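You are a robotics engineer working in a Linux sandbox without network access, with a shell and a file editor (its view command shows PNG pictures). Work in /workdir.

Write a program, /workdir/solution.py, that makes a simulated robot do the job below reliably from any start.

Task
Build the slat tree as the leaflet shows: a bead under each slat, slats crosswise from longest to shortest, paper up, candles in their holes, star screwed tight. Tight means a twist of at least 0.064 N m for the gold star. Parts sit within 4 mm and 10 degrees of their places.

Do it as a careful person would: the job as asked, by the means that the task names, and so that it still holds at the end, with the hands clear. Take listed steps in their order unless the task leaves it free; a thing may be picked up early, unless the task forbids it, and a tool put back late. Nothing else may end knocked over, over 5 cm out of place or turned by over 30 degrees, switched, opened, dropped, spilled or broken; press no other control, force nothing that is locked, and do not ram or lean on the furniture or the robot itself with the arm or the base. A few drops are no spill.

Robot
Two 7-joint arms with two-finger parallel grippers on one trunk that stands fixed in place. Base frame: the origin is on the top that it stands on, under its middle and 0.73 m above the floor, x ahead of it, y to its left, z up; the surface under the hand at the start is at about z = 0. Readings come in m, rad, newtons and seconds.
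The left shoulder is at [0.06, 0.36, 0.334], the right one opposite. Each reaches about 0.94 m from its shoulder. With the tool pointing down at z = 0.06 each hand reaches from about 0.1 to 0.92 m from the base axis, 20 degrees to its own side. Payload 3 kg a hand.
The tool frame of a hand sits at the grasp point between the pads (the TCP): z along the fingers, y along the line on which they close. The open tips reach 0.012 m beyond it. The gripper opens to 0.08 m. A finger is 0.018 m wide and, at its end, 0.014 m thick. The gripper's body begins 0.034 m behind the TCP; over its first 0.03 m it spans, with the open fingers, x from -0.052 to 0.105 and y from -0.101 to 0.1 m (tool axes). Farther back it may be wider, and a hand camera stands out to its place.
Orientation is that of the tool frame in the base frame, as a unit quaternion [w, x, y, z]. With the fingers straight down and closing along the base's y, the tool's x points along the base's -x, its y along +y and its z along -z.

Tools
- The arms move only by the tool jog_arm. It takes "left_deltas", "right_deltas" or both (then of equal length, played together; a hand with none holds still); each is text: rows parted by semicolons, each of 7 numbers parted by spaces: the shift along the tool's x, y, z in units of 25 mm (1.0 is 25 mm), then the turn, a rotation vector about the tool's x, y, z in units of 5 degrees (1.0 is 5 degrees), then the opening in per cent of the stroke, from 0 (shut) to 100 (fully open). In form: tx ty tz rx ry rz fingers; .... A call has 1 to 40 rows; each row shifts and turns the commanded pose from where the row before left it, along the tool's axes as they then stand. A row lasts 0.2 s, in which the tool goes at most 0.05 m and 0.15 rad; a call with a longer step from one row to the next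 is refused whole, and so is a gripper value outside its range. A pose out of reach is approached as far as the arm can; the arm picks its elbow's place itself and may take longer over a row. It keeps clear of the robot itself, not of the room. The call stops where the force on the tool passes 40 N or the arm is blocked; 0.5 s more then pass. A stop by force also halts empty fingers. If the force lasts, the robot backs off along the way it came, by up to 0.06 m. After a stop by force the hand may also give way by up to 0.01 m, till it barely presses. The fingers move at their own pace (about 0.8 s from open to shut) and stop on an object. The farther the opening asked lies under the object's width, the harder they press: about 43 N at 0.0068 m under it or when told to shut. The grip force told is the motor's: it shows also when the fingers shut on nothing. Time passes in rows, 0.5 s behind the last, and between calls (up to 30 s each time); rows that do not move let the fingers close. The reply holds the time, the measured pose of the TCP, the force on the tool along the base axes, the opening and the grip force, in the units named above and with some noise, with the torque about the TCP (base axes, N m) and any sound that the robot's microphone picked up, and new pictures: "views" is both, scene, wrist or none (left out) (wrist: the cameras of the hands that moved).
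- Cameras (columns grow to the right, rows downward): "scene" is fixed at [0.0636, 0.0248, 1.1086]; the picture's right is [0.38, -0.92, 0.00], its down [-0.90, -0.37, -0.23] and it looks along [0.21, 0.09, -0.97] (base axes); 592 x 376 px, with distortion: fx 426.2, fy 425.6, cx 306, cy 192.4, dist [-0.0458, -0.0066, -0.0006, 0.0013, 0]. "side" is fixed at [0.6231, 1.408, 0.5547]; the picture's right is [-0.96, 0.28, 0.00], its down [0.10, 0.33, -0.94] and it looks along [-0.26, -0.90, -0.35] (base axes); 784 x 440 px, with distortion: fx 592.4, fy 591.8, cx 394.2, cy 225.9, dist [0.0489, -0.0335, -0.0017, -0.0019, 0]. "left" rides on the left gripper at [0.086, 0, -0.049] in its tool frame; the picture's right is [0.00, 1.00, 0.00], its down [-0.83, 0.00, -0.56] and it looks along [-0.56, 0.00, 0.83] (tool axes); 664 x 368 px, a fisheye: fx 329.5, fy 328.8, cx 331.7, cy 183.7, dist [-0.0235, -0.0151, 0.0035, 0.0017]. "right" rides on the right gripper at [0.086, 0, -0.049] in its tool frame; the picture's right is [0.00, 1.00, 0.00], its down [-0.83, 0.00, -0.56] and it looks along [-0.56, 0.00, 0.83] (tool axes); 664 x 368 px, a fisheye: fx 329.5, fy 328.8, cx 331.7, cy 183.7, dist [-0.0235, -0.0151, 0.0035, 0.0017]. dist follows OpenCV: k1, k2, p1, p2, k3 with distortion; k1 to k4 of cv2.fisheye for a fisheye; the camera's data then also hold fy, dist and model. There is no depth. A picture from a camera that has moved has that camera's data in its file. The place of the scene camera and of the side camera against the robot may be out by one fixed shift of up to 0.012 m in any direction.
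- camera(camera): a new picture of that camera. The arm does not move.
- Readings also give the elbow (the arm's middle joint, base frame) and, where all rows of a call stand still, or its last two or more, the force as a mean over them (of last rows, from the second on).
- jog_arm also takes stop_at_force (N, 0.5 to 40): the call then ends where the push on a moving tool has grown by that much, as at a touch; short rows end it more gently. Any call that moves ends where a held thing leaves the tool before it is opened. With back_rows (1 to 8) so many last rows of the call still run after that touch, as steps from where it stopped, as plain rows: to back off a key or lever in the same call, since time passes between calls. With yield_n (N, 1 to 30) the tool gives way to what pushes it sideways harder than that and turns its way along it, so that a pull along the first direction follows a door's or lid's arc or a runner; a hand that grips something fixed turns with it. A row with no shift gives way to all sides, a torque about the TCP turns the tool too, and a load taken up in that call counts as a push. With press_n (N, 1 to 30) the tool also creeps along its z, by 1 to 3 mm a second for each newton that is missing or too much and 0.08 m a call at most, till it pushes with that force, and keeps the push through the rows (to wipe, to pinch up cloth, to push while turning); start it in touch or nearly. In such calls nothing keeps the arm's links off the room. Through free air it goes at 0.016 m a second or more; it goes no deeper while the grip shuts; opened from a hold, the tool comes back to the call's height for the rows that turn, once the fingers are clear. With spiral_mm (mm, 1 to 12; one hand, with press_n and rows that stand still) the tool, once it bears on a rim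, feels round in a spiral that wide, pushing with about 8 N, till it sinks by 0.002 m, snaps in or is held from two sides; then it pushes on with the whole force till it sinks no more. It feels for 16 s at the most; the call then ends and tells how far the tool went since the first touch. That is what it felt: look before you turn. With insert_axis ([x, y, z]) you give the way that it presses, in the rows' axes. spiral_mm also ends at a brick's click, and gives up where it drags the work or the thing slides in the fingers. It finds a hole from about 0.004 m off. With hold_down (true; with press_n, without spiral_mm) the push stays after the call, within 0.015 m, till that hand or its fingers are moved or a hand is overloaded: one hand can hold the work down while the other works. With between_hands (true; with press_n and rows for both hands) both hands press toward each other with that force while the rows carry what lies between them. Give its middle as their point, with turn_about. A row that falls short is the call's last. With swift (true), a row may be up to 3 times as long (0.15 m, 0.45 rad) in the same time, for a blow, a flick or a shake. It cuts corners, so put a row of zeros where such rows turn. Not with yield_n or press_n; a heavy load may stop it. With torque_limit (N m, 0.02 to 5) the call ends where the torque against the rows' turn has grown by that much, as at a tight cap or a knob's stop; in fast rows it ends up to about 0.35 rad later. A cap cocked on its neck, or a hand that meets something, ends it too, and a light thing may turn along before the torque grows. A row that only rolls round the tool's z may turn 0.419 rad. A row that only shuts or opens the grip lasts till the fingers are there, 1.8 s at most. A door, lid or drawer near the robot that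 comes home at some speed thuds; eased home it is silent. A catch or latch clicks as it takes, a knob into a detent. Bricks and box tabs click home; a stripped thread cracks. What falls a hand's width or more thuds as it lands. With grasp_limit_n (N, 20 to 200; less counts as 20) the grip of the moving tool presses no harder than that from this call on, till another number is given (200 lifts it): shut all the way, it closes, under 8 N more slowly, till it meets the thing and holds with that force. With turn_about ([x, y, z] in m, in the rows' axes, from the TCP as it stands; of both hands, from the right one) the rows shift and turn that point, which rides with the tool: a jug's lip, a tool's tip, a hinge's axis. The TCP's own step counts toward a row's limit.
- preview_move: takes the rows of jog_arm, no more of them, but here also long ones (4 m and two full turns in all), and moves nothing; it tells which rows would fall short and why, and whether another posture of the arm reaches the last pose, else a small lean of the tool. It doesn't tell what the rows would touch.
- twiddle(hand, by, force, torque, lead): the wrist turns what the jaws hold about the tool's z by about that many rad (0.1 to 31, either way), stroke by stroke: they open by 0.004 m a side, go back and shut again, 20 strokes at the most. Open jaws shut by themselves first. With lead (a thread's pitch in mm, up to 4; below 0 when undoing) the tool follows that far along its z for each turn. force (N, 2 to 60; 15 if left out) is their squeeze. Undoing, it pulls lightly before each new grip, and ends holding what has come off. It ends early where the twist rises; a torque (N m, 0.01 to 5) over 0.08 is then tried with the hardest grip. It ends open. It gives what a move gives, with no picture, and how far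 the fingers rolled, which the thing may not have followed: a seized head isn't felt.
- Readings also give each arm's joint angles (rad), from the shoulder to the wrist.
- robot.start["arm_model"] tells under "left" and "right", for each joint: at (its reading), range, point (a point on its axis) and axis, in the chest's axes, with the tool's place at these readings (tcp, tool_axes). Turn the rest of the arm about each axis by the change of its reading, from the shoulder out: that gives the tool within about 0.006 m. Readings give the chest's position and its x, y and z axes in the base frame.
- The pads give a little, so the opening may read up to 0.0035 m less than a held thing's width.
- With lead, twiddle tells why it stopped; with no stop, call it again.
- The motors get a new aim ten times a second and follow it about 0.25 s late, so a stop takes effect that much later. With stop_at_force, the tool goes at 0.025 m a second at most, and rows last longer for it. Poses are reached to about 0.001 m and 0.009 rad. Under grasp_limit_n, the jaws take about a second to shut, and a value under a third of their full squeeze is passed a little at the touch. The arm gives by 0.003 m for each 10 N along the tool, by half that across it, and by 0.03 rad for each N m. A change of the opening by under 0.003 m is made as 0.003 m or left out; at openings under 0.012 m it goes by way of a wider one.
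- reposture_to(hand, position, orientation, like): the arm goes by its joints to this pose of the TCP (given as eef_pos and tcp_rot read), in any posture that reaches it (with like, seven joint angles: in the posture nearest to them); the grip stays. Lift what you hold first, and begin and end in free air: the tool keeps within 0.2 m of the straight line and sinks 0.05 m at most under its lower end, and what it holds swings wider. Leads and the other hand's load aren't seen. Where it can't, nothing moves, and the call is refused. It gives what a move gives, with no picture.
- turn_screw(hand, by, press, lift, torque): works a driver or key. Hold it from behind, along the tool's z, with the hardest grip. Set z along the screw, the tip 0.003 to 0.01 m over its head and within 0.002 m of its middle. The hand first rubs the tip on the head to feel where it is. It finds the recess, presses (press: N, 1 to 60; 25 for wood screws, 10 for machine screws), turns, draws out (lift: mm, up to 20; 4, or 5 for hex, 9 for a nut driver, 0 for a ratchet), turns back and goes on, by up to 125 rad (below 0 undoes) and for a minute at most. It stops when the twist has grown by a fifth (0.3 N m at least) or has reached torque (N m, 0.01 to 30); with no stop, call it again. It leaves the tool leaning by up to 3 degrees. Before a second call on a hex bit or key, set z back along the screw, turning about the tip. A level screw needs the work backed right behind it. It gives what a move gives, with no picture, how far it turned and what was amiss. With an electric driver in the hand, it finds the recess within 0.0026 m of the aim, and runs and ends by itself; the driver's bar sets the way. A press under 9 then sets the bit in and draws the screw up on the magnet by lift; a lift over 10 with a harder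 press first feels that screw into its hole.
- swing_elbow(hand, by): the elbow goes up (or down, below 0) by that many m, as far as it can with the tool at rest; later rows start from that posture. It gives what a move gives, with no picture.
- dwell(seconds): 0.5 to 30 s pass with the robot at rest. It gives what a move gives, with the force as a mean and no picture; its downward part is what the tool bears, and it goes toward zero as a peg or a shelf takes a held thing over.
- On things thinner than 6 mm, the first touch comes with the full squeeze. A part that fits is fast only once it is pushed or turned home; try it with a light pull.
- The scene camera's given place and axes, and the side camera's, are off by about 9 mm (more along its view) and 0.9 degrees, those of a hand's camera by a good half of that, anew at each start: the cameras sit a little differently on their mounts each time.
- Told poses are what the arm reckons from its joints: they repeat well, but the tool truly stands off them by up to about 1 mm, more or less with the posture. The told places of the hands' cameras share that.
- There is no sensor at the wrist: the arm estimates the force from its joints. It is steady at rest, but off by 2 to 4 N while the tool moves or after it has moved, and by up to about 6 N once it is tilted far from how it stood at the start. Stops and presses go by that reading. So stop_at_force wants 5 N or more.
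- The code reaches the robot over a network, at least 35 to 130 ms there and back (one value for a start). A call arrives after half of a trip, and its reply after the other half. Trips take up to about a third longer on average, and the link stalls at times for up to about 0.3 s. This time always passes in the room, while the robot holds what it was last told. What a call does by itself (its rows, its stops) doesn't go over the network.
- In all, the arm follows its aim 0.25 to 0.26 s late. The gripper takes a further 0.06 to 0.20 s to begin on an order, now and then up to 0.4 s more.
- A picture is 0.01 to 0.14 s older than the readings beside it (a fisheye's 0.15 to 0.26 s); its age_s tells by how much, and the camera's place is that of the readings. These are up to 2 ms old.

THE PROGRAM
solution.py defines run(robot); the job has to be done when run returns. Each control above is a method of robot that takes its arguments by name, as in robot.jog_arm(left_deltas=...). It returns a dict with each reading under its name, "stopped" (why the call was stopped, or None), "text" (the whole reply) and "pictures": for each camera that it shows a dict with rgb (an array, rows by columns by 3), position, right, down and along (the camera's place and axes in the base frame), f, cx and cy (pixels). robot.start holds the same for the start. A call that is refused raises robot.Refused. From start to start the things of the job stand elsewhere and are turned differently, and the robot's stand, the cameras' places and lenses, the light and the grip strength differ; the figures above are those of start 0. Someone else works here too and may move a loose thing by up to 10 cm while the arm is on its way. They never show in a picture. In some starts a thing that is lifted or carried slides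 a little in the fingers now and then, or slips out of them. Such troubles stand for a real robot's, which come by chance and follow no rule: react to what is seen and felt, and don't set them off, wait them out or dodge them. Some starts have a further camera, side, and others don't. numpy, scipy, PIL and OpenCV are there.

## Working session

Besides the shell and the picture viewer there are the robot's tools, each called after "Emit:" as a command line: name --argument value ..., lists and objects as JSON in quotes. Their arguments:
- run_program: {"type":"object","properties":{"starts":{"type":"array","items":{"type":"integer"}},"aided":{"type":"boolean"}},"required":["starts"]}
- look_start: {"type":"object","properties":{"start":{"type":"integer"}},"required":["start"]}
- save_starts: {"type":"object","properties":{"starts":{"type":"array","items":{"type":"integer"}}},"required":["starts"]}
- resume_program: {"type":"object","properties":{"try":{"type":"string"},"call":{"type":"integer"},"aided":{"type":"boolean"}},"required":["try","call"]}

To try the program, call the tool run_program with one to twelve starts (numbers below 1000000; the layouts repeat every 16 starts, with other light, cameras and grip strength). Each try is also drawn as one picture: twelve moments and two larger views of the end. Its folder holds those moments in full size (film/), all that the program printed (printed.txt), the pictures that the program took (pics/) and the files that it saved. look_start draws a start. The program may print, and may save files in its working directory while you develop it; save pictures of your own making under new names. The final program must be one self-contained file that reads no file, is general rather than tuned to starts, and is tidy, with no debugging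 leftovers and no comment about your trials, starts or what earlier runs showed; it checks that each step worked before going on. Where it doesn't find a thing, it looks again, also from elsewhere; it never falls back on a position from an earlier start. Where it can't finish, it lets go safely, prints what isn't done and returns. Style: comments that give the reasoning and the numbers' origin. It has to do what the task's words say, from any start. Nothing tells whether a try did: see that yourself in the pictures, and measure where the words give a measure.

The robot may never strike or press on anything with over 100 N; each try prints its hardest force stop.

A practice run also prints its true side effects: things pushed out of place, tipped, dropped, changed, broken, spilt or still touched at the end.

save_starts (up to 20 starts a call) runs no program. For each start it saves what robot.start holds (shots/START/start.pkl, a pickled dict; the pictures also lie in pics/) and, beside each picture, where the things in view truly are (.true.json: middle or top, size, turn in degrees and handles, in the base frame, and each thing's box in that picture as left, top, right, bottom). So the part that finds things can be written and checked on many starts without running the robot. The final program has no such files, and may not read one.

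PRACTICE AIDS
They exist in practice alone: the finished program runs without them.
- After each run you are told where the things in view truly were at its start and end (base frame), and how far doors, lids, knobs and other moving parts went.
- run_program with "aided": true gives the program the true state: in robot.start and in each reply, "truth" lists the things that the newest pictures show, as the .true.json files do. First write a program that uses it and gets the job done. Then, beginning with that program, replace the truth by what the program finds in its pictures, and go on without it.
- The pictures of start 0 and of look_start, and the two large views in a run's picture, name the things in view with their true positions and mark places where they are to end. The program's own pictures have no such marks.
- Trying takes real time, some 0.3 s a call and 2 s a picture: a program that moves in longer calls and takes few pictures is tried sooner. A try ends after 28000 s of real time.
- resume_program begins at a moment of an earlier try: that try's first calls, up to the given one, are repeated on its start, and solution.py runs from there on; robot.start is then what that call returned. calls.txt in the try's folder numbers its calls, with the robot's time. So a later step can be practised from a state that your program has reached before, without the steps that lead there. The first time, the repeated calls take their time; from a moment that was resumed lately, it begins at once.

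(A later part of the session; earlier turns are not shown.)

```bash
cd /workdir && cat src/40_arm.py src/50_motion.py
```

```text
# ---------------------------------------------------------------------------------------------
# The arms' kinematics and shape
# ---------------------------------------------------------------------------------------------

# The hand in its tool frame, from the data sheet and from pictures taken with the other hand:
# body, the box on its -x side, the camera's stalk and the camera on its +x side.
PALM = (block((-0.021, 0.021), (-0.101, 0.101), (-0.06, -0.034))
        + block((-0.032, 0.032), (-0.104, 0.102), (-0.13, -0.06))
        + block((-0.052, -0.02), (-0.017, 0.017), (-0.078, -0.041))
        + block((-0.04, 0.04), (-0.007, 0.007), (-0.007, 0.007), shift(0.06, 0, -0.072) @ turn("y", -24))
        + block((-0.016, 0.016), (-0.017, 0.017), (-0.028, 0.002), shift(0.086, 0, -0.049) @ turn("y", -34)))


def fingers(gap):
    solid = []
    for side in (-1, 1):
        solid += block((-0.009, 0.009), sorted((side * gap / 2, side * (gap / 2 + 0.014))), (-0.008, TIP))
        solid += block((-0.011, 0.011), sorted((side * (gap / 2 + 0.004), side * (gap / 2 + 0.026))), (-0.034, -0.008))
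    return solid


class Arm:
    """Joint axes from the robot's own model, with balls around the links."""

    def __init__(self, name, start):
        model = start["arm_model"][name]
        chest = pose(start["chest position"], np.array(start["chest axes"]).T)
        self.name = name
        self.zero = np.array(model["at"])
        self.low, self.high = np.array(model["range"]).T
        self.points = carry(chest, model["point"])
        self.axes = unit(np.array(model["axis"]) @ chest[:3, :3].T)
        self.tool = chest @ pose(model["tcp"], Rotation.from_matrix(np.array(model["tool_axes"]).T).as_matrix())
        self.shoulder = self.points[1]
        self.sense = np.sign(self.axes[0, 2])  # the left arm counts its rolling joints the other way

        # Link sizes as the scene camera shows them. The forearm passes the wrist on one side.
        p, a, z = self.points, self.axes, self.tool[:3, 2]
        upper, fore = unit(p[2] - p[1]), a[4] * np.sign(a[4] @ (p[4] - p[3]))
        balls = [(0, p[1] - d * UP, 0.058) for d in (0.1, 0.16)]
        balls += [(0, p[1] + d * a[1], 0.062) for d in (-0.07, 0, 0.07)]
        balls += [(0, p[1] - 0.075 * UP - 0.045 * self.sense * a[1], 0.058)]
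        balls += [(1, p[1] + d * upper, 0.06) for d in (0.1, 0.17, 0.24, 0.3)]
        balls += [(3, p[3] + d * a[3], 0.06) for d in (-0.055, 0, 0.055)]
        balls += [(3, p[4] - d * fore, 0.06) for d in (0.33, 0.27, 0.21)]
        balls += [(4, p[4] - d * fore + 0.08 * self.sense * a[5], 0.04) for d in (0.15, 0.11, 0.06)]
        balls += [(4, p[4] + 0.07 * self.sense * a[5], 0.058), (5, p[4], 0.055)]
        balls += [(5, p[6] - d * z, 0.055) for d in (0.147, 0.087)] + [(6, p[6] - 0.032 * z, 0.05)]
        self.link, self.centres, self.radii = (np.array(column) for column in zip(*balls))
        at = pose(self.shoulder * [1, 1, 0])
        # Felt with a slat's end: from 40 mm up the column is wider than it looks.
        self.stand = (drum(0.072, (0, 0.04), at) + drum(0.089, (0.038, 0.2), at @ shift(0.011), boxes=8)
                      + block((-0.15, 0.0), (-0.095, 0.095), (0, 0.02), at)
                      + block((-0.15, 0.0), (-0.07, 0.07), (0, 0.13), at))

    def links(self, q):
        """How each link has moved from where the model gives it: (postures, 7, 4, 4)."""
        steps = np.tile(np.eye(4), (len(q), 7, 1, 1))
        turns = ((q - self.zero)[:, :, None] * self.axes).reshape(-1, 3)
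        steps[..., :3, :3] = Rotation.from_rotvec(turns).as_matrix().reshape(-1, 7, 3, 3)
        steps[..., :3, 3] = self.points - np.einsum("njab,jb->nja", steps[..., :3, :3], self.points)
        for j in range(1, 7):
            steps[:, j] = steps[:, j - 1] @ steps[:, j]
        return steps

    def tools(self, q):
        return self.links(q)[:, 6] @ self.tool

    def balls(self, q):
        links = self.links(q)[:, self.link]
        return np.einsum("nbij,bj->nbi", links[..., :3, :3], self.centres) + links[..., :3, 3]

    def strain(self, q):
        """A cost of postures, and its slope: near a joint's end, or with the elbow swung out."""
        over = np.maximum(0.35 - (self.high - q), 0) - np.maximum(0.35 - (q - self.low), 0)
        swing = np.array([0, 0, 0.25, 0, 0.1, 0, 0])
        return (8 * over ** 2 + swing * q ** 2).sum(-1), 16 * over + 2 * swing * q

    def solve(self, q, goals, rounds=40, ease=0.0):
        """Damped least squares from the postures q. With `ease` the elbow also seeks less strain."""
        q = q.copy()
        for i in range(rounds + 1):
            links = self.links(q)
            tools = links[:, 6] @ self.tool
            miss = np.c_[goals[:, :3, 3] - tools[:, :3, 3],
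                         0.3 * rotvec(goals[:, :3, :3] @ tools[:, :3, :3].transpose(0, 2, 1))]
            if i == rounds:
                return q, norm(miss, axis=1) < 0.001
            axes = np.einsum("njab,jb->nja", links[..., :3, :3], self.axes)
            points = np.einsum("njab,jb->nja", links[..., :3, :3], self.points) + links[..., :3, 3]
            J = np.concatenate([np.cross(axes, tools[:, None, :3, 3] - points), 0.3 * axes], axis=2)
            wish = -np.clip(ease * self.strain(q)[1], -0.15, 0.15) * (i < rounds - 6)
            rest = miss - np.einsum("nja,nj->na", J, wish)
            step = wish + (J @ np.linalg.solve(J.transpose(0, 2, 1) @ J + 1e-4 * np.eye(6), rest[..., None]))[..., 0]
            step /= np.maximum(1, np.abs(step).max(axis=1, keepdims=True) / 0.4)
            q = np.clip(q + step, self.low + 0.02, self.high - 0.02)

    def postures(self, goals, swings=(0.0,)):
        """Elbow-up postures for each goal: (goals, tries, 7), and which of them reach it."""
        wrists = goals[:, :3, 3] - 0.2 * goals[:, :3, 2] - self.shoulder
        bearing = np.arctan2(wrists[:, 1], wrists[:, 0])
        yaw = np.arctan2(-goals[:, 0, 1], goals[:, 1, 1])
        roll = wrap(self.sense * (bearing - yaw) - (self.low[6] + self.high[6]) / 2, 2 * np.pi)
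        seeds = np.tile([0, 0, 0, 2.3, 0, 0.85, 0], (len(goals), len(swings), 1)).astype(float)
        seeds[..., 0] = self.sense * bearing[:, None] - swings
        seeds[..., 2] = swings
        seeds[..., 6] = (roll + (self.low[6] + self.high[6]) / 2)[:, None]
        seeds = np.clip(seeds, self.low + 0.1, self.high - 0.1).reshape(-1, 7)
        q, reached = self.solve(seeds, np.repeat(goals, len(swings), axis=0), ease=0.15)
        return q.reshape(len(goals), -1, 7), reached.reshape(len(goals), -1)


# ---------------------------------------------------------------------------------------------
# Moving a hand clear of everything known
# ---------------------------------------------------------------------------------------------

class Trouble(Exception):
    """A step didn't work. The job looks at things anew and tries it again."""


# The scene camera's pole stands between the arms, with a bracket that reaches forward.
POLE = drum(0.05, (0, 0.06)) + block((-0.03, 0.03), (-0.03, 0.03), (0, 1.1)) + block((0, 0.065), (-0.035, 0.035), (0.05, 0.2))
CAMERA = shift(0.086, 0, -0.049) @ turn("y", -34)  # in the tool frame; it looks along its z
SPARE = 0.013  # the fingers open this much wider than what they take or let go
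Reach = collections.namedtuple("Reach", "cost index tool high posture")


class Hand:
    def __init__(self, name, scene):
        self.name, self.scene = name, scene
        self.arm = Arm(name, scene.robot.start)
        self.opening = 0.08
        self.load, self.grip, self.width = None, None, 0.0  # the thing held, its pose in the tool frame, its width
        self.camera = Camera(np.eye(4), np.array([1.08, 1, 0.84]))
        self.side = np.sign(self.arm.shoulder[1])
        # Where it waits while the other hand works: high up, and on the open side also swung out.
        rest = shift(-0.24, 0.74, 0.42) @ downward(128) if name == "left" else shift(0.4, -0.33, 0.4) @ downward()
        self.rest = self.arm.postures(rest[None])[0][0, 0]

    @property
    def other(self):
        return next(hand for hand in self.scene.hands if hand is not self)

    @property
    def q(self):
        return np.array(self.scene.readings[f"{self.name}_joint angles"])

    @property
    def gap(self):
        return self.scene.readings[f"{self.name}_finger_gap"]

    @property
    def pose(self):
        rotation = Rotation.from_quat(np.roll(self.scene.readings[f"{self.name}_tcp_rot"], -1))
        return pose(self.scene.readings[f"{self.name}_eef_pos"], rotation.as_matrix())

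    def front(self):
        """The fingers as they stand, with what they hold."""
        return fingers(self.gap) + (moved(self.grip, self.load.solid) if self.load else [])

    def shape(self):
        return moved(self.pose, PALM + self.front())

    def view(self, picture):
        blockers = POLE + moved(self.pose, fingers(self.gap)) + moved(self.other.pose, PALM + fingers(self.other.gap))
        for hand in self.scene.hands:
            links = zip(hand.arm.balls(hand.q[None])[0], hand.arm.radii, hand.arm.link)
            blockers += hand.arm.stand + [(pose(centre), np.full(3, 0.9 * radius)) for centre, radius, link in links
                                          if hand is not self or link < 4]
        return View(picture, self.camera, blockers)

    def look(self):
        """A picture may be 0.26 s old, so the hand rests first."""
        self.scene.call("dwell", seconds=0.5)
        return self.view(self.scene.robot.camera(camera=self.name)["pictures"][self.name])

    def look_at(self, target, distance, yaw, lean, avoid=()):
        """A picture of the target from about that side, or None if the arm can't get there."""
        changes = list(itertools.product((0, 20, -20, 40, -40), (0, 10, -10)))
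        cameras = [downward(yaw + a, lean + b) @ CAMERA for a, b in changes]
        tools = np.array([pose(target - distance * T[:3, 2], T[:3, :3]) @ inv(CAMERA) for T in cameras])
        solid = self.scene.obstacles() + self.other.shape() + list(avoid)
        costs = [abs(a) / 20 + abs(b) / 10 for a, b in changes]
        reach = next(self.reaches(tools, costs, self.front(), np.zeros(3), solid, self.other.q), None)
        if reach and self.travel(reach.posture):
            return self.look()
        return None

    # ----- clearances -----

    def hand_gaps(self, tools, front, solid):
        """The palm keeps 3 mm more than the fingers, as small turns move its ends farther."""
        return np.minimum(solid_gaps(tools, PALM, solid + self.scene.ground() + self.arm.stand) - 0.003,
                          solid_gaps(tools, front, solid + self.arm.stand))

    def arm_gaps(self, q, front, solid, partner):
        """Room of the links, and of the hand from both arms. Links keep 10 mm more, for the elbow's play."""
        arm, other = self.arm, self.other.arm
        balls, tools, outer = arm.balls(q), arm.tools(q), arm.link >= 4
        solid = solid + self.scene.ground() + other.stand + moved(other.tools(partner[None])[0], PALM)
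        gaps = [ball_gaps(balls[:, arm.link > 0], arm.radii[arm.link > 0], solid) - 0.01,
                ball_gaps(balls[:, outer], arm.radii[outer], arm.stand) - 0.01]
        others = np.broadcast_to(other.balls(partner[None]), balls.shape)
        for own, centres, radii in ((outer, balls[:, arm.link < 2], arm.radii[arm.link < 2]), (arm.link > 0, others, other.radii)):
            between = norm(balls[:, own, None] - centres[:, None], axis=-1) - arm.radii[own, None] - radii
            local = np.einsum("nbi,nij->nbj", centres - tools[:, None, :3, 3], tools[:, :3, :3])
            gaps += [between.min(axis=(1, 2)) - 0.01, ball_gaps(local, radii, PALM + front) - 0.01]
        return np.min(gaps, axis=0)

    def reaches(self, tools, costs, front, rise, solid, partner=None):
        """Ways to stand at one of `tools` and move straight by `rise` from there, roughly best first."""
        partner = self.other.rest if partner is None else partner
        shares = (0, 0.15, 0.35, 0.65, 1)
        lines = np.repeat(tools[None], len(shares), axis=0)
        lines[..., :3, 3] += np.reshape(shares, (-1, 1, 1)) * rise
        left = np.nonzero(solid_gaps(tools, front, self.scene.ground(), far=0.002) > 0.0005)[0]
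        left = left[np.argsort(np.array(costs)[left], kind="stable")]
        swings = (0.0, 0.7, -0.7, 1.4, -1.4)
        for first in range(0, len(left), 48):
            batch = left[first:first + 48]
            room = self.hand_gaps(lines[:, batch].reshape(-1, 4, 4), front, solid).reshape(len(shares), -1).min(0)
            batch, room = batch[room > 0.001], room[room > 0.001]
            if not len(batch):
                continue
            q, good = self.arm.postures(tools[batch], swings)
            q, index, room = q[good], np.repeat(batch, len(swings))[good.ravel()], np.repeat(room, len(swings))[good.ravel()]
            if not len(q):
                continue
            cost = np.array(costs)[index] + 0.012 / (room + 0.002) + self.arm.strain(q)[0]
            room = self.arm_gaps(q, front, solid, partner)
            for line in lines[2::2]:
                q, good = self.arm.solve(q, line[index], rounds=8)
                room = np.minimum(room, np.where(good, self.arm_gaps(q, front, solid, partner), -1))
            cost += 0.03 / (np.abs(room) + 0.01) + self.arm.strain(q)[0] + 0.15 * np.abs(q - self.q).max(axis=1)
            for i in np.argsort(cost):
                if room[i] > 0:
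                    yield Reach(cost[i], index[i], tools[index[i]], lines[-1, index[i]], q[i])

    # ----- long moves, by the joints -----

    def path_gaps(self, q):
        front, solid, tools = self.front(), self.scene.obstacles(), self.arm.tools(q)
        solid = solid + self.other.shape()
        return np.min([self.hand_gaps(tools, front, solid), self.arm_gaps(q, front, solid, self.other.q),
                       solid_gaps(tools, front, self.scene.ground())], axis=0)

    def route(self, goal, margin, banned):
        """The quickest chain of joint-space lines, by way of raised postures, that keeps the margin."""
        ends = np.array([self.q, goal])
        tools = self.arm.tools(ends)
        seeds, vias = [], []
        for q, tool in zip(ends, tools):
            outward = unit((tool[:3, 3] - self.arm.shoulder) * [1, 1, 0])
            for height, out in itertools.product((0.0, 0.2, 0.31, 0.38), (0, 0.1, -0.1)):
                seeds.append(q)
                vias.append(pose(out * outward + UP * max(height - tool[2, 3], 0.02)) @ tool)
        vias, good = self.arm.solve(np.array(seeds), np.array(vias), rounds=15)
        between = np.linspace(*ends, 7)
        middle = np.tile(self.rest, (21, 1))  # high up, on bearings between the ends', with their rolls or one between
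        middle[:, [0, 6]] = [(q[0] + q[2], roll) for q in between for roll in (q[6], *ends[:, 6])]
        nodes = np.concatenate([ends, vias[good], np.clip(middle, self.arm.low + 0.1, self.arm.high - 0.1)])
        room = self.path_gaps(nodes)

        def needed(points):  # less near the two ends, which may well lie close to things
            away = norm(points[:, None] - tools[:, :3, 3], axis=-1)
            return np.minimum(margin, (room[:2] - 0.004 + 3 * margin * away).min(axis=1))

        def free(a, b):
            q = np.linspace(a, b, 4 + int(np.abs(b - a).max() / 0.04))
            points = self.arm.tools(q)[:, :3, 3]
            straight = np.linspace(points[0], points[-1], len(q))
            return (norm(points - straight, axis=1).max() < 0.16 and points[:, 2].min() > straight[:, 2].min() - 0.03
                    and (self.path_gaps(q) >= needed(points)).all())

        nodes = nodes[room >= needed(self.arm.tools(nodes)[:, :3, 3])]
        times = 0.8 + 1.4 * np.abs(nodes[:, None] - nodes).max(axis=-1)  # seconds that reposture_to takes
        for refused in banned:
            times[0, np.abs(nodes - refused).max(axis=1) < 0.05] = np.inf
        checked = set()
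        while True:
            before = csgraph.dijkstra(times, indices=1, return_predecessors=True, directed=False)[1]
            if before[0] < 0:
                return None
            chain = [0]
            while chain[-1] != 1:
                chain.append(before[chain[-1]])
            for a, b in zip(chain, chain[1:]):
                if (a, b) not in checked and not free(nodes[a], nodes[b]):
                    times[a, b] = times[b, a] = np.inf
                    break
                checked.add((a, b))
            else:
                return nodes[chain[1:]]

    def travel(self, goal):
        """Goes to a posture, and tells whether there was a free way."""
        banned = []
        for _ in range(6):
            if np.abs(goal - self.q).max() < 0.003:
                return True
            routes = (self.route(goal, margin, banned) for margin in (0.035, 0.02, 0.008))
            chain = next((chain for chain in routes if chain is not None), None)
            if chain is None:
                break
            try:
                for q in chain:
                    tool = self.arm.tools(q[None])[0]
                    stopped = self.scene.call("reposture_to", hand=self.name, position=tool[:3, 3].tolist(), like=q.tolist(),
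                                              orientation=np.roll(Rotation.from_matrix(tool[:3, :3]).as_quat(), 1).tolist())
                    self.follow()
                    if stopped:
                        raise Trouble(f"the {self.name} arm was stopped on its way: {stopped}")
                return True
            except self.scene.robot.Refused:
                banned.append(q)
        return False

    def go(self, goal):
        if not self.travel(goal):
            raise Trouble(f"no free way for the {self.name} arm")

    def park(self):
        if np.abs(self.q - self.rest).max() > 0.15:
            self.go(self.rest)

    # ----- short moves, in straight lines -----

    def rows(self, goals, step, degrees):
        rows, at = [], self.pose
        for goal in goals:
            start, count = at, int(max(np.divide(apart(at, goal), (step, degrees)))) + 1
            for share in np.arange(1, count + 1) / count:
                local = inv(at) @ blend(start, goal, share)
                rows.append([*local[:3, 3] / 0.025, *np.degrees(rotvec(local)) / 5])
                at = at @ local
        return "; ".join(" ".join(f"{value:.5f}" for value in [*row, self.opening / 0.0008]) for row in rows or [[0] * 6])

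    def move(self, *goals, step=0.015, degrees=8, **options):
        """Straight through the goals, so far in each row; tells why it stopped short, if it did."""
        stopped = self.scene.call("jog_arm", **{f"{self.name}_deltas": self.rows(goals, step, degrees)}, views="none", **options)
        self.follow()
        return stopped

    def set_fingers(self, opening):
        if opening != self.opening:
            self.opening = opening
            self.move()

    def follow(self):
        """What the hand holds goes with it, unless it has left the fingers."""
        if self.load:
            self.load.pose = self.pose @ self.grip
            if self.gap < 0.004 or "left the tool" in (self.scene.readings["stopped"] or ""):
                lost, self.load.pose, self.load = self.load, None, None
                raise Trouble(f"the {lost.name} slipped out of the fingers")

    def take(self, thing, width):
        """Shuts the fingers, and tells by their gap whether they have it; the pads give by up to 3.5 mm."""
        self.set_fingers(0.0)
        if not width - 0.004 < self.gap < width + 0.002:
            self.set_fingers(width + SPARE)
            return False
        self.load, self.grip, self.width = thing, inv(self.pose) @ thing.pose, width
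        return True

    def lift(self, high):
        """Toward `high`, as far as what the hand holds stays clear of the arm's column."""
        line = np.array([blend(self.pose, high, share) for share in np.linspace(0.2, 1, 9)])
        clear = np.minimum.accumulate(solid_gaps(line, self.front(), self.arm.stand) > 0.008)
        self.move(line[max(clear.sum() - 1, 0)])

    def release(self, spare=SPARE):
        self.load = None
        self.set_fingers(self.width + spare)
```

```bash
cd /workdir && cat src/60_scene.py; cat tmp/v1.py
```

```text
# ---------------------------------------------------------------------------------------------
# Where things are
# ---------------------------------------------------------------------------------------------

MOUNTS = leeway(6, 6, 0.5, 0.5)  # the data sheet's play of a hand camera on its mount
SEATED = leeway(1, 0.7, 1, 3)  # a part's play on the rod


class Scene:
    """The robot's latest readings and what is known of the things. A thing without a pose is missing."""

    def __init__(self, robot):
        self.robot, self.readings = robot, robot.start
        self.hands = [Hand(name, self) for name in ("left", "right")]
        self.leaflet, self.foot, self.rack, self.star = Leaflet(), Foot(), Rack(), Star()
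        self.beads, self.candles = [Bead() for _ in range(6)], [Candle() for _ in range(6)]
        self.slats = [Slat(length) for length in SLAT_LENGTHS]
        self.everything = [self.foot, self.rack, *self.slats, *self.beads, self.star, *self.candles]
        self.stack = []  # the beads and slats on the rod, from the bottom up
        self.lit = {}  # the candle in each hole, by (slat, the hole's x)
        self.calibrated = False

    def call(self, method, **arguments):
        self.readings = getattr(self.robot, method)(**arguments)
        return self.readings["stopped"]

    def holder(self, thing):
        return next((hand for hand in self.hands if hand.load is thing), None)

    def known(self):
        return [thing for thing in (self.leaflet, *self.everything) if thing.pose is not None]

    def missing(self):
        return [thing for thing in self.everything if thing.pose is None]

    def star_is_on(self):
        return self.star.pose is not None and self.on_rod(self.star, Foot.stud - 0.001)

    def on_rod(self, thing, below):
        local = inv(self.foot.pose) @ thing.pose
        return norm(local[:2, 3]) < 0.004 and local[2, 3] < below

    def tree(self):
        return [self.foot, *self.stack, *self.lit.values(), *[self.star] * self.star_is_on()]

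    def spare(self, things):
        """Those that are found and not yet on the tree; first what a hand holds, then the nearest to the tree."""
        things = [thing for thing in things if thing.pose is not None and thing not in self.tree()]
        return sorted(things, key=lambda thing: (not self.holder(thing), norm(thing.place - self.foot.place)))

    def seat(self, level):
        """The place of the stack's part number `level`. The longest slat lies left to right, as the leaflet shows."""
        height = Foot.top + 0.027 * (level // 2) + (0.021 if level % 2 else 0.0075)
        return self.foot.pose @ shift(z=height) @ turn("z", 90 + 90 * (level // 2))

    def holes(self):
        return [(slat, x) for slat in self.slats for x in slat.sockets]

    def ground(self):
        return moved(self.leaflet.pose, Leaflet.ground)

    def obstacles(self, skip=()):
        things = [thing for thing in self.known() if thing not in skip and not self.holder(thing)]
        return POLE + moved(self.leaflet.pose, Leaflet.room) + [box for thing in things for box in thing.body()]

    # ----- things in pictures -----

    def confirm(self, thing, views, spread, reach=10):
        """Fits a thing near where it should be. If it doesn't show there, its pose stays as it was."""
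        before = thing.pose
        fit([([thing], spread)], views, self.known(), reach)
        found = match([thing], views, self.known())
        if found.share < thing.sure - 0.1 or found.seen < 0.1:
            thing.pose = before
        return thing.pose is not before

    def confirm_tree(self, views):
        """Fits the foot with its rod; what is on it goes along."""
        before, parts = self.foot.pose, [part for part in self.tree()[1:] if not self.holder(part)]
        if not self.confirm(self.foot, views, leeway(5, 0.1, 0.1, 1 if self.stack else 3), reach=6):
            raise Trouble("the tree isn't where it was")
        for part in parts:
            part.pose = self.foot.pose @ inv(before) @ part.pose

    def choose(self, thing, seeds, views, spread):
        """Takes the seed from which the thing fits best without lying in something else, if it fits well."""
        best, winner = thing.sure, None
        for thing.pose in seeds:
            fit([([thing], spread)], views, self.known())
            found = match([thing], views, self.known())
            if found.share > best and found.seen > 0.5 and not self.overlaps(thing):
                best, winner = found.share, thing.pose
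                if best > thing.sure + 0.1:
                    break
        thing.pose = winner
        return winner is not None

    def overlaps(self, thing):
        """By more than the solids' coarseness. The rod goes through things, and candles stand in their holes."""
        skip = [thing, self.foot, self.rack, *self.slats * isinstance(thing, Candle), *self.candles * (thing is self.rack)]
        if thing in (self.leaflet, self.foot):
            return False
        return solid_gaps(thing.pose[None], thing.solid, self.obstacles(skip) + self.ground())[0] < -0.006

    def settle(self, thing, views):
        """What lies nearly flat on board or table is taken to lie flat, which makes its place surer."""
        for ground, rest in itertools.product((BOARD, 0), thing.rests):
            normal = thing.pose[:3, :3] @ rest[2, :3]
            if not isinstance(thing, Star) and angle(normal, UP) < 5 and abs(thing.place[2] - ground - rest[2, 3]) < 0.002:
                thing.pose = pose((*thing.place[:2], ground + rest[2, 3]), pointing(UP, normal)[:3, :3].T @ thing.pose[:3, :3])
                fit([([thing], STANDING)], views, self.known(), reach=3)
                return STANDING
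        return LEANING

    def search(self, thing, views):
        """Poses on board and table where something of the thing's colour and footprint shows."""
        solid = self.obstacles([thing])
        for rest in thing.rests:
            height = BOARD + carry(rest, thing.outlines[0].points)[:, 2].mean()
            for T in Plan(views, self.leaflet, thing.colour, height, solid).search(thing, rest, 6):
                yield shift(z=BOARD) @ T

    def find_foot(self, views):
        """If someone has moved the tree, its parts have gone along. The rod's square repeats every 90 degrees."""
        if self.foot.pose is None:
            before, parts = np.eye(4), []
        else:
            before, parts = self.foot.pose, [part for part in self.tree()[1:] if not self.holder(part)]
            with contextlib.suppress(Trouble):
                return self.confirm_tree(views)
        local = [inv(before) @ part.pose for part in parts]
        for thing in (self.foot, *parts):
            thing.pose = None
        best, winner = 0.5, before if parts else None
        for seed, yaw in itertools.product(list(self.search(self.foot, views))[:3], range(-80, 100, 20) if parts else (0, 30, -30)):
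            self.foot.pose = seed @ turn("z", heading(before) + yaw)
            for part, T in zip(parts, local):
                part.pose = self.foot.pose @ T
            fit([([self.foot, *parts], STANDING)], views, self.known())
            share = match([self.foot, *parts], views, self.known()).share
            if share > best + 0.01:
                best, winner = share, self.foot.pose
        self.foot.pose = winner
        for part, T in zip(parts, local):
            part.pose = winner @ T
        if best == 0.5:
            raise Trouble("the tree's foot isn't to be seen")

    def other_places(self, thing):
        """Where a missing thing may be apart from the ground: on the rod, or in a hole."""
        if isinstance(thing, Candle):
            racked = [] if self.rack.pose is None else [self.rack.pose @ shift(x, 0, 0.0005) for x in Rack.sockets]
            return racked + [slat.pose @ shift(x) for slat, x in self.holes() if slat in self.stack]
        if thing is self.star and len(self.stack) == 12:
            return [self.foot.pose @ shift(z=z) @ turn("z", yaw) for z in (0.2, 0.205) for yaw in range(0, 180, 20)]
        if thing in self.next_parts():
            seat = self.seat(len(self.stack))
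            return [shift(z=z) @ seat for z in np.arange(0, BOARD + Foot.stud + 0.01 - seat[2, 3], 0.012)]
        return []

    def next_parts(self):
        level = len(self.stack)
        return [] if level == 12 else [self.slats[level // 2]] if level % 2 else self.beads

    def review(self, views):
        """Checks each thing that isn't held or locked on the rod, and searches for those that are missing."""
        self.find_foot(views)
        free = [thing for thing in self.everything[1:] if thing not in self.stack and not self.holder(thing)]
        spreads = {thing: STANDING if thing is self.rack else UPRIGHT if thing in self.candles else LEANING for thing in free}
        for thing in free:
            if thing.pose is not None:
                self.choose(thing, [thing.pose], views, spreads[thing])
        for thing in free:
            if thing.pose is None and not self.choose(thing, self.other_places(thing), views, UPRIGHT):
                self.choose(thing, self.search(thing, views), views, STANDING if thing is self.rack else LEANING)
        groups = [([thing], self.settle(thing, views)) for thing in self.spare(free) if thing not in (self.rack, *self.candles)]
        if not self.calibrated:
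            fit([([self.foot], STANDING), *groups], views, self.known(), reach=4, mounts=MOUNTS)
            self.calibrated = True
            self.review(views)
        self.take_stock()

    def take_stock(self):
        """Counts as placed what is within the task's 4 mm and 10 degrees of its place."""
        seat = self.seat(len(self.stack))
        for part in self.spare(self.next_parts()):
            turned = 0 if isinstance(part, Bead) else abs(wrap(heading(part.pose) - heading(seat), 180))
            if norm(part.place - seat[:3, 3]) < 0.004 and max(angle(part.pose[:3, 2], UP), turned) < 10 and not self.holder(part):
                self.stack.append(part)
                break
        candles = [candle for candle in self.candles if candle.pose is not None and not self.holder(candle)]
        self.lit = {(slat, x): candle for (slat, x), candle in itertools.product(self.holes(), candles) if slat in self.stack
                    and norm(candle.place - carry(slat.pose, (x, 0, 0))) < 0.003 and angle(candle.pose[:3, 2], UP) < 10}

    # ----- looking around -----

    def find_leaflet(self):
        """From high up, above the tallest thing. The leaflet tells where board and walls are."""
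        for hand in self.hands:
            hand.move(shift(0.42, hand.pose[1, 3], 0.42) @ downward(), step=0.04)
        shifts = np.array(list(itertools.product(np.arange(-0.12, 0.14, 0.008), np.arange(-0.3, 0.3, 0.008), [0])))
        views, seeds = [], []
        for x, y in ((0.33, 0.3), (0.4, 0.16), (0.3, 0.42)):
            for hand in self.hands:
                hand.move(shift(x, hand.side * y, 0.42) @ downward(), step=0.04)
                views.append(hand.look())
            for view in views[-2:]:
                self.leaflet.pose = shift(0.5, view.pose[1, 3], BOARD)
                sweep(self.leaflet, view, shifts)
                fit([([self.leaflet], STANDING)], [view])
                seeds.append((match([self.leaflet], [view]), self.leaflet.pose))
            found, self.leaflet.pose = max(seeds, key=lambda seed: seed[0].share * seed[0].seen)
            if found.share > 0.4 and found.seen > 0.5:
                return views
        self.leaflet.pose = None
        raise Trouble("the leaflet isn't to be seen")

    def calibrate(self, views):
        """A first fit of the cameras' mounts, on the leaflet; and their colour casts, by the board's middle colour."""
        fit([([self.leaflet], STANDING)], views, reach=24, mounts=MOUNTS)
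        board = carry(self.leaflet.pose, list(itertools.product(np.arange(-0.33, 0, 0.02), np.arange(-0.42, 0.42, 0.02), [0])))
        for hand in self.hands:
            seen = [(view, view.project(board)) for view in views if view.camera is hand.camera]
            colours = np.concatenate([view.read(pixels)[view.shows(pixels)] for view, pixels in seen])
            hand.camera.tint[:] *= np.median(colours / colours[:, 1:2], axis=0)

    def survey(self):
        """Each hand looks at its half of the board from four sides; then, for what is missing, from elsewhere."""
        views = self.find_leaflet() if self.leaflet.pose is None else []
        rounds = ([(-0.2, 0.2, 0.42, *side) for side in ((0, 30), (80, 10), (160, 20), (-80, 25))],
                  [(-0.4, 0.1, 0.4, 0, 40), (-0.4, 0.45, 0.4, 0, 30), (0, 0.42, 0.38, 40, 20), (-0.17, 0.08, 0.36, 90, -10)])
        for looks in rounds:
            for hand in self.hands:
                hand.other.park()
                for x, y, distance, yaw, lean in looks:
                    views.append(hand.look_at(carry(self.leaflet.pose, (x, hand.side * y, 0)), distance, hand.side * yaw, lean))
            views = [view for view in views if view]
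            if not self.calibrated:
                self.calibrate(views)
            self.review(views)
            if not self.missing():
                return
exec(open('/workdir/tmp/v.py').read())
W=pickle.load(open('tmp/W.pkl','rb'))
for s in [int(a) for a in sys.argv[1:]] or W:
    sc,V=survey(s); views=list(V.values()); t0=time.time()
    shifts = np.array(list(itertools.product(np.arange(-0.12, 0.14, 0.008), np.arange(-0.3, 0.3, 0.008), [0]))); seeds=[]
    for view in views[:2]:
        sc.leaflet.pose = shift(0.5, view.pose[1, 3], BOARD); sweep(sc.leaflet, view, shifts); fit([([sc.leaflet], STANDING)], [view]); seeds.append((match([sc.leaflet], [view]), sc.leaflet.pose))
    print(s,[('%.2f/%.2f'%m,T[:2,3]) for m,T in seeds])
    _,sc.leaflet.pose=max(seeds, key=lambda seed: seed[0].share * seed[0].seen)
    sc.calibrate(views); sc.review(views)
    B,S,C=truethings(s%16); e=[]
    for t in B+S+C:
        f=min((x for x in sc.known() if x.name==t.name),key=lambda x:norm(x.place-t.place)); e.append('%.1f/%.0f'%(norm(f.place-t.place)*1000,angle(f.pose[:3,2],UP)-t.true['tilt']))
    print('  %.0fs'%(time.time()-t0),[t.name for t in sc.missing()],*e,'foot %.1f'%heading(sc.foot.pose),len(sc.stack),len(sc.lit))
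```

```bash
cd /workdir && sed -i 's/return norm(local\[:2, 3\]) < 0.004 and local\[2, 3\] < below/return bool(norm(local[:2, 3]) < 0.004 and local[2, 3] < below)/' src/60_scene.py && cat tmp/v.py && time python tmp/v1.py
```

```text
import glob,pickle,json,time,sys
exec(''.join(open(f).read() for f in sorted(glob.glob('/workdir/src/*.py'))))
np.set_printoptions(precision=2,suppress=True,linewidth=200)
class FakeRobot:
    class Refused(Exception): pass
    def __init__(s,layout=0): s.start=pickle.load(open('/workdir/shots/%d/start.pkl'%layout,'rb'))
_p=FakeRobot().start
MOUNT=inv(pose(_p['left_eef_pos'],Rotation.from_quat(np.roll(_p['left_tcp_rot'],-1)).as_matrix()))@pose(_p['pictures']['left']['position'],Rotation.from_matrix(np.array([_p['pictures']['left'][k] for k in('right','down','along')]).T).as_matrix())
def loadview(sc,f,gap=.08):
    d=pickle.load(open(f,'rb')); (k,p),=d['pictures'].items(); h=sc.hands[k=='right']
    C=pose(p['position'],Rotation.from_matrix(np.array([p['right'],p['down'],p['along']]).T).as_matrix())
    T=C@inv(MOUNT); r={}
    for hh,TT,q in ((h,T,h.arm.postures(T[None])[0][0,0]),(h.other,h.other.arm.tools(h.other.rest[None])[0],h.other.rest)):
        r.update({hh.name+'_eef_pos':TT[:3,3],hh.name+'_tcp_rot':np.roll(Rotation.from_matrix(TT[:3,:3]).as_quat(),1),hh.name+'_finger_gap':gap,hh.name+'_joint angles':q})
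    sc.readings=r; v=h.view(p); v.rgb=p['rgb']; v.d=d; v.name=f.split('/')[-1][:-4]; v.hand=h; return v
def draw(view,things,others=(),z=2,crop=None):
    im=cv2.resize(view.rgb[:,:,::-1],None,fx=z,fy=z,interpolation=cv2.INTER_CUBIC); P=[]
    for t in things:
        m=marks(t,view,others); o=edges(m,view,4); ok=np.abs(o)<1.2+.0005*norm(m.slopes,axis=1); P+=list(m.pixels)
        for p,g in zip(m.pixels,ok): cv2.circle(im,tuple(((p+.5)*z*16-8).astype(int)),16,(255,255,0) if g else (255,0,255),-1,cv2.LINE_AA,4)
    if crop:
        c=(np.min(P,0)+np.max(P,0))/2*z if P else np.array([300,200])*z; im=cv2.getRectSubPix(im,crop,tuple(map(float,c)))
    cv2.putText(im,view.name,(5,15),0,.5,(0,255,255)); return im
def sheet(ims,cols,out='/workdir/tmp/a.png'):
    while len(ims)%cols: ims.append(0*ims[0])
    cv2.imwrite(out,np.vstack([np.hstack(ims[i:i+cols]) for i in range(0,len(ims),cols)]))
def truth(layout):
    seen={}
    for f in glob.glob(f'/workdir/shots/{layout}/pics/*.true.json'):
        for t in json.load(open(f))['things']: seen[(t['name'],tuple(t.get('centre',t.get('top',[]))))]=t
    return list(seen.values())
NAMES={'longest':0,'extra long':1,'long':2,'medium':3,'short':4,'shortest':5}
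def truethings(layout):
    B,S,C=[],[],[]
    for t in truth(layout):
        c=np.array(t['centre']); n=t['name']
        if 'bead' in n: x=Bead(pose(c)); B.append(x)
        elif 'slat' in n: x=Slat(t['size'][0],pose(c)@turn('z',t['yaw'])); S.append(x)
        elif 'candle' in n: x=Candle(pose(c-[0,0,.0245])); C.append(x)
        x.true=t
    return B,sorted(S,key=lambda s:-s.length),sorted(C,key=lambda s:-s.place[1])
def survey(s):
    sc=Scene(FakeRobot(s%16)); return sc,{n:loadview(sc,f'/workdir/runs/026_start{s}/{n}.pkl') for n in 'L0 R0 L1 L2 L3 L4 R1 R2 R3 R4'.split()}
def cams(sc): return ' '.join(str(np.r_[h.camera.correction[:3,3]*1000,np.degrees(rotvec(h.camera.correction))]) for h in sc.hands)
def residuals(t,views,others,reach=4):
    R=[]
    for v in views:
        m=marks(t,v,others); o=edges(m,v,reach); P=carry(inv(t.pose),m.points); n=unit(m.slopes)@t.pose[:3,:3]
        R.append(np.c_[P*1000,n,o,o/norm(m.slopes,axis=1)*1000,m.weights.sum(1)>1])
    return np.concatenate(R)
def rep(name,R,**sel):
    print(name,*['| %s n%d f%.2f %.2fpx %.2fmm sd%.2f'%(k,m.sum(),np.isfinite(R[m,6]).mean(),np.nanmedian(R[m,6]),np.nanmedian(R[m,7]),1.48*np.nanmedian(np.abs(R[m,6]-np.nanmedian(R[m,6])))) for k,m in sel.items() if m.sum()>3])
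def close(f,gap=.044):
    sc=Scene(FakeRobot(0)); w=pickle.load(open('/workdir/tmp/W.pkl','rb'))[0]
    for h,c in zip(sc.hands,w['cal']): h.camera.correction[:]=c
    v=loadview(sc,f'/workdir/runs/{f[:3]}_start0/{f[4:]}.pkl',gap); T=[]
    for n,p in v.d.get('things',[]):
        T.append(Slat(int(n.split()[0])/1000,p) if 'slat' in n else dict(bead=Bead,foot=Foot,rack=Rack,candle=Candle,star=Star)[n](p))
    return v,T
def rect(v,T,xs,ys,z,res=.0001):
    x,y=np.meshgrid(np.arange(*xs,res),np.arange(*ys,res)); return np.uint8(np.clip(v.read(v.project(carry(T,np.dstack([x,y,0*x+z]))))*150,0,255))[:,:,::-1].copy()
def tune(build,x0,cases,rounds=6,reach=4):
    """cases: (thing, leeway, views, others). joint GN on dims (mm) + poses"""
    x=np.array(x0,float); base=[c[0].pose.copy() for c in cases]
    for it in range(rounds):
        rows=[];miss=[];n=len(x)+6*len(cases); prior=np.zeros(n); pr=np.zeros(n); pr[:len(x)]=1/1.5**2; prior[:len(x)]=x-x0
        for i,(t,lw,views,oth) in enumerate(cases):
            sl=slice(len(x)+6*i,len(x)+6*i+6); pr[sl]=1/np.diag(lw)**2; prior[sl]=np.r_[t.place-base[i][:3,3],rotvec(t.pose@inv(base[i]))]
            for v in views:
                t.outlines=build(*x/1000); m=marks(t,v,oth); o=edges(m,v,reach if it>1 else 2*reach); g=np.isfinite(o)
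                if g.sum()<3: continue
                J=np.zeros((len(o),n)); J[:,sl]=np.c_[m.slopes,np.cross(m.points-t.place,m.slopes)]
                for k in range(len(x)):
                    y=x.copy(); y[k]+=.02; t.outlines=build(*y/1000); m2=marks(t,v,oth)
                    if not len(m2.pixels): continue
                    j=norm(m.pixels[:,None]-m2.pixels,axis=2).argmin(1); d=((m2.pixels[j]-m.pixels)*m.normals).sum(1); J[:,k]=np.where(norm(m2.pixels[j]-m.pixels,axis=1)<.4,d/.02,0)
                rows.append(J[g]); miss.append(o[g])
        J=np.concatenate(rows); r=np.concatenate(miss); step=np.zeros(n)
        for s in (4,2,1,1):
            Wt=J.T/(1+((r-J@step)/s)**2)**2; H=Wt@J+np.diag(pr); step=np.linalg.solve(H,Wt@r-pr*prior)
        x+=step[:len(x)]
        for i,(t,*_) in enumerate(cases): P=pose(t.place); t.pose=P@twist(step[len(x)+6*i:][:6])@inv(P)@t.pose; t.outlines=build(*x/1000)
    print(x,'+-',np.sqrt(np.diag(inv(H))[:len(x)]),'mad %.2f'%np.median(abs(r))); 
    for c,b in zip(cases,base): print('   ',c[2][0].name,(c[0].place-b[:3,3])*1000,'%.1f'%apart(c[0].pose,b)[1],'%.2f'%match([c[0]],c[2],c[3]).share)
    return x
0 [('0.62/0.80', array([0.54, 0.23])), ('0.41/0.89', array([0.52, 0.  ]))]
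  33s [] 0.7/0 1.4/5 0.8/0 1.3/6 1.3/0 1.1/0 1.3/0 0.9/2 1.6/0 1.5/0 1.6/0 2.1/0 0.9/1 1.4/1 2.1/2 2.4/2 foot -0.5 0 0
17 [('0.92/0.76', array([0.53, 0.28])), ('0.18/0.81', array([ 0.54, -0.09]))]
  31s [] 0.6/0 0.8/0 1.2/1 0.6/0 0.7/0 0.7/0 1.1/0 0.8/0 1.1/0 0.8/0 0.9/0 1.1/0 1.8/1 1.7/1 1.2/1 1.4/0 foot 0.1 0 0
34 [('0.96/0.81', array([0.54, 0.18])), ('0.31/0.88', array([ 0.52, -0.02]))]
  31s [] 1.4/0 1.5/0 1.9/0 1.2/0 1.2/5 2.1/6 1.4/0 1.2/0 1.6/0 1.3/0 1.9/0 1.5/0 1.8/1 1.9/0 1.7/0 1.5/0 foot 0.7 0 0
51 [('0.97/0.88', array([ 0.53, -0.02])), ('0.67/0.89', array([ 0.53, -0.02]))]
  30s [] 1.5/0 1.4/0 1.5/0 1.7/0 1.5/0 3.6/10 0.6/0 0.6/0 0.7/0 1.0/0 1.7/0 0.8/0 1.5/1 1.9/1 1.9/0 2.0/1 foot -0.3 0 0
68 [('0.58/0.84', array([0.53, 0.23])), ('0.38/0.89', array([ 0.53, -0.  ]))]
  32s [] 0.8/0 1.0/0 1.2/0 0.7/0 1.5/2 1.1/0 0.8/0 1.3/6 1.0/0 0.7/-0 1.3/0 1.2/0 0.8/1 0.8/1 1.1/1 1.1/2 foot 0.1 0 0
85 [('0.93/0.88', array([0.53, 0.18])), ('0.40/0.89', array([ 0.52, -0.03]))]
  32s [] 2.5/0 3.1/3 1.8/6 2.0/0 2.8/0 3.2/-0 0.9/0 0.9/0 1.0/0 1.0/0 2.3/0 1.5/0 1.7/1 2.3/1 2.1/1 2.4/1 foot 0.8 0 0
102 [('0.53/0.91', array([0.48, 0.23])), ('0.31/0.90', array([ 0.48, -0.  ]))]
  30s [] 0.9/0 0.9/2 1.1/0 1.4/0 0.7/0 1.0/0 0.4/0 1.1/2 0.5/0 0.3/0 0.9/-1 0.2/0 1.6/1 1.6/1 1.9/1 1.7/0 foot 0.8 0 0
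119 [('0.95/0.79', array([0.52, 0.27])), ('0.39/0.88', array([0.53, 0.  ]))]
  33s [] 1.3/0 1.4/0 2.5/0 1.8/0 1.5/0 1.9/5 1.9/0 1.4/1 1.9/0 1.8/0 2.2/0 2.0/0 1.9/0 1.5/1 2.0/0 2.3/0 foot 0.1 0 0
real	4m12.472s
user	4m7.175s
sys	0m10.915s
```

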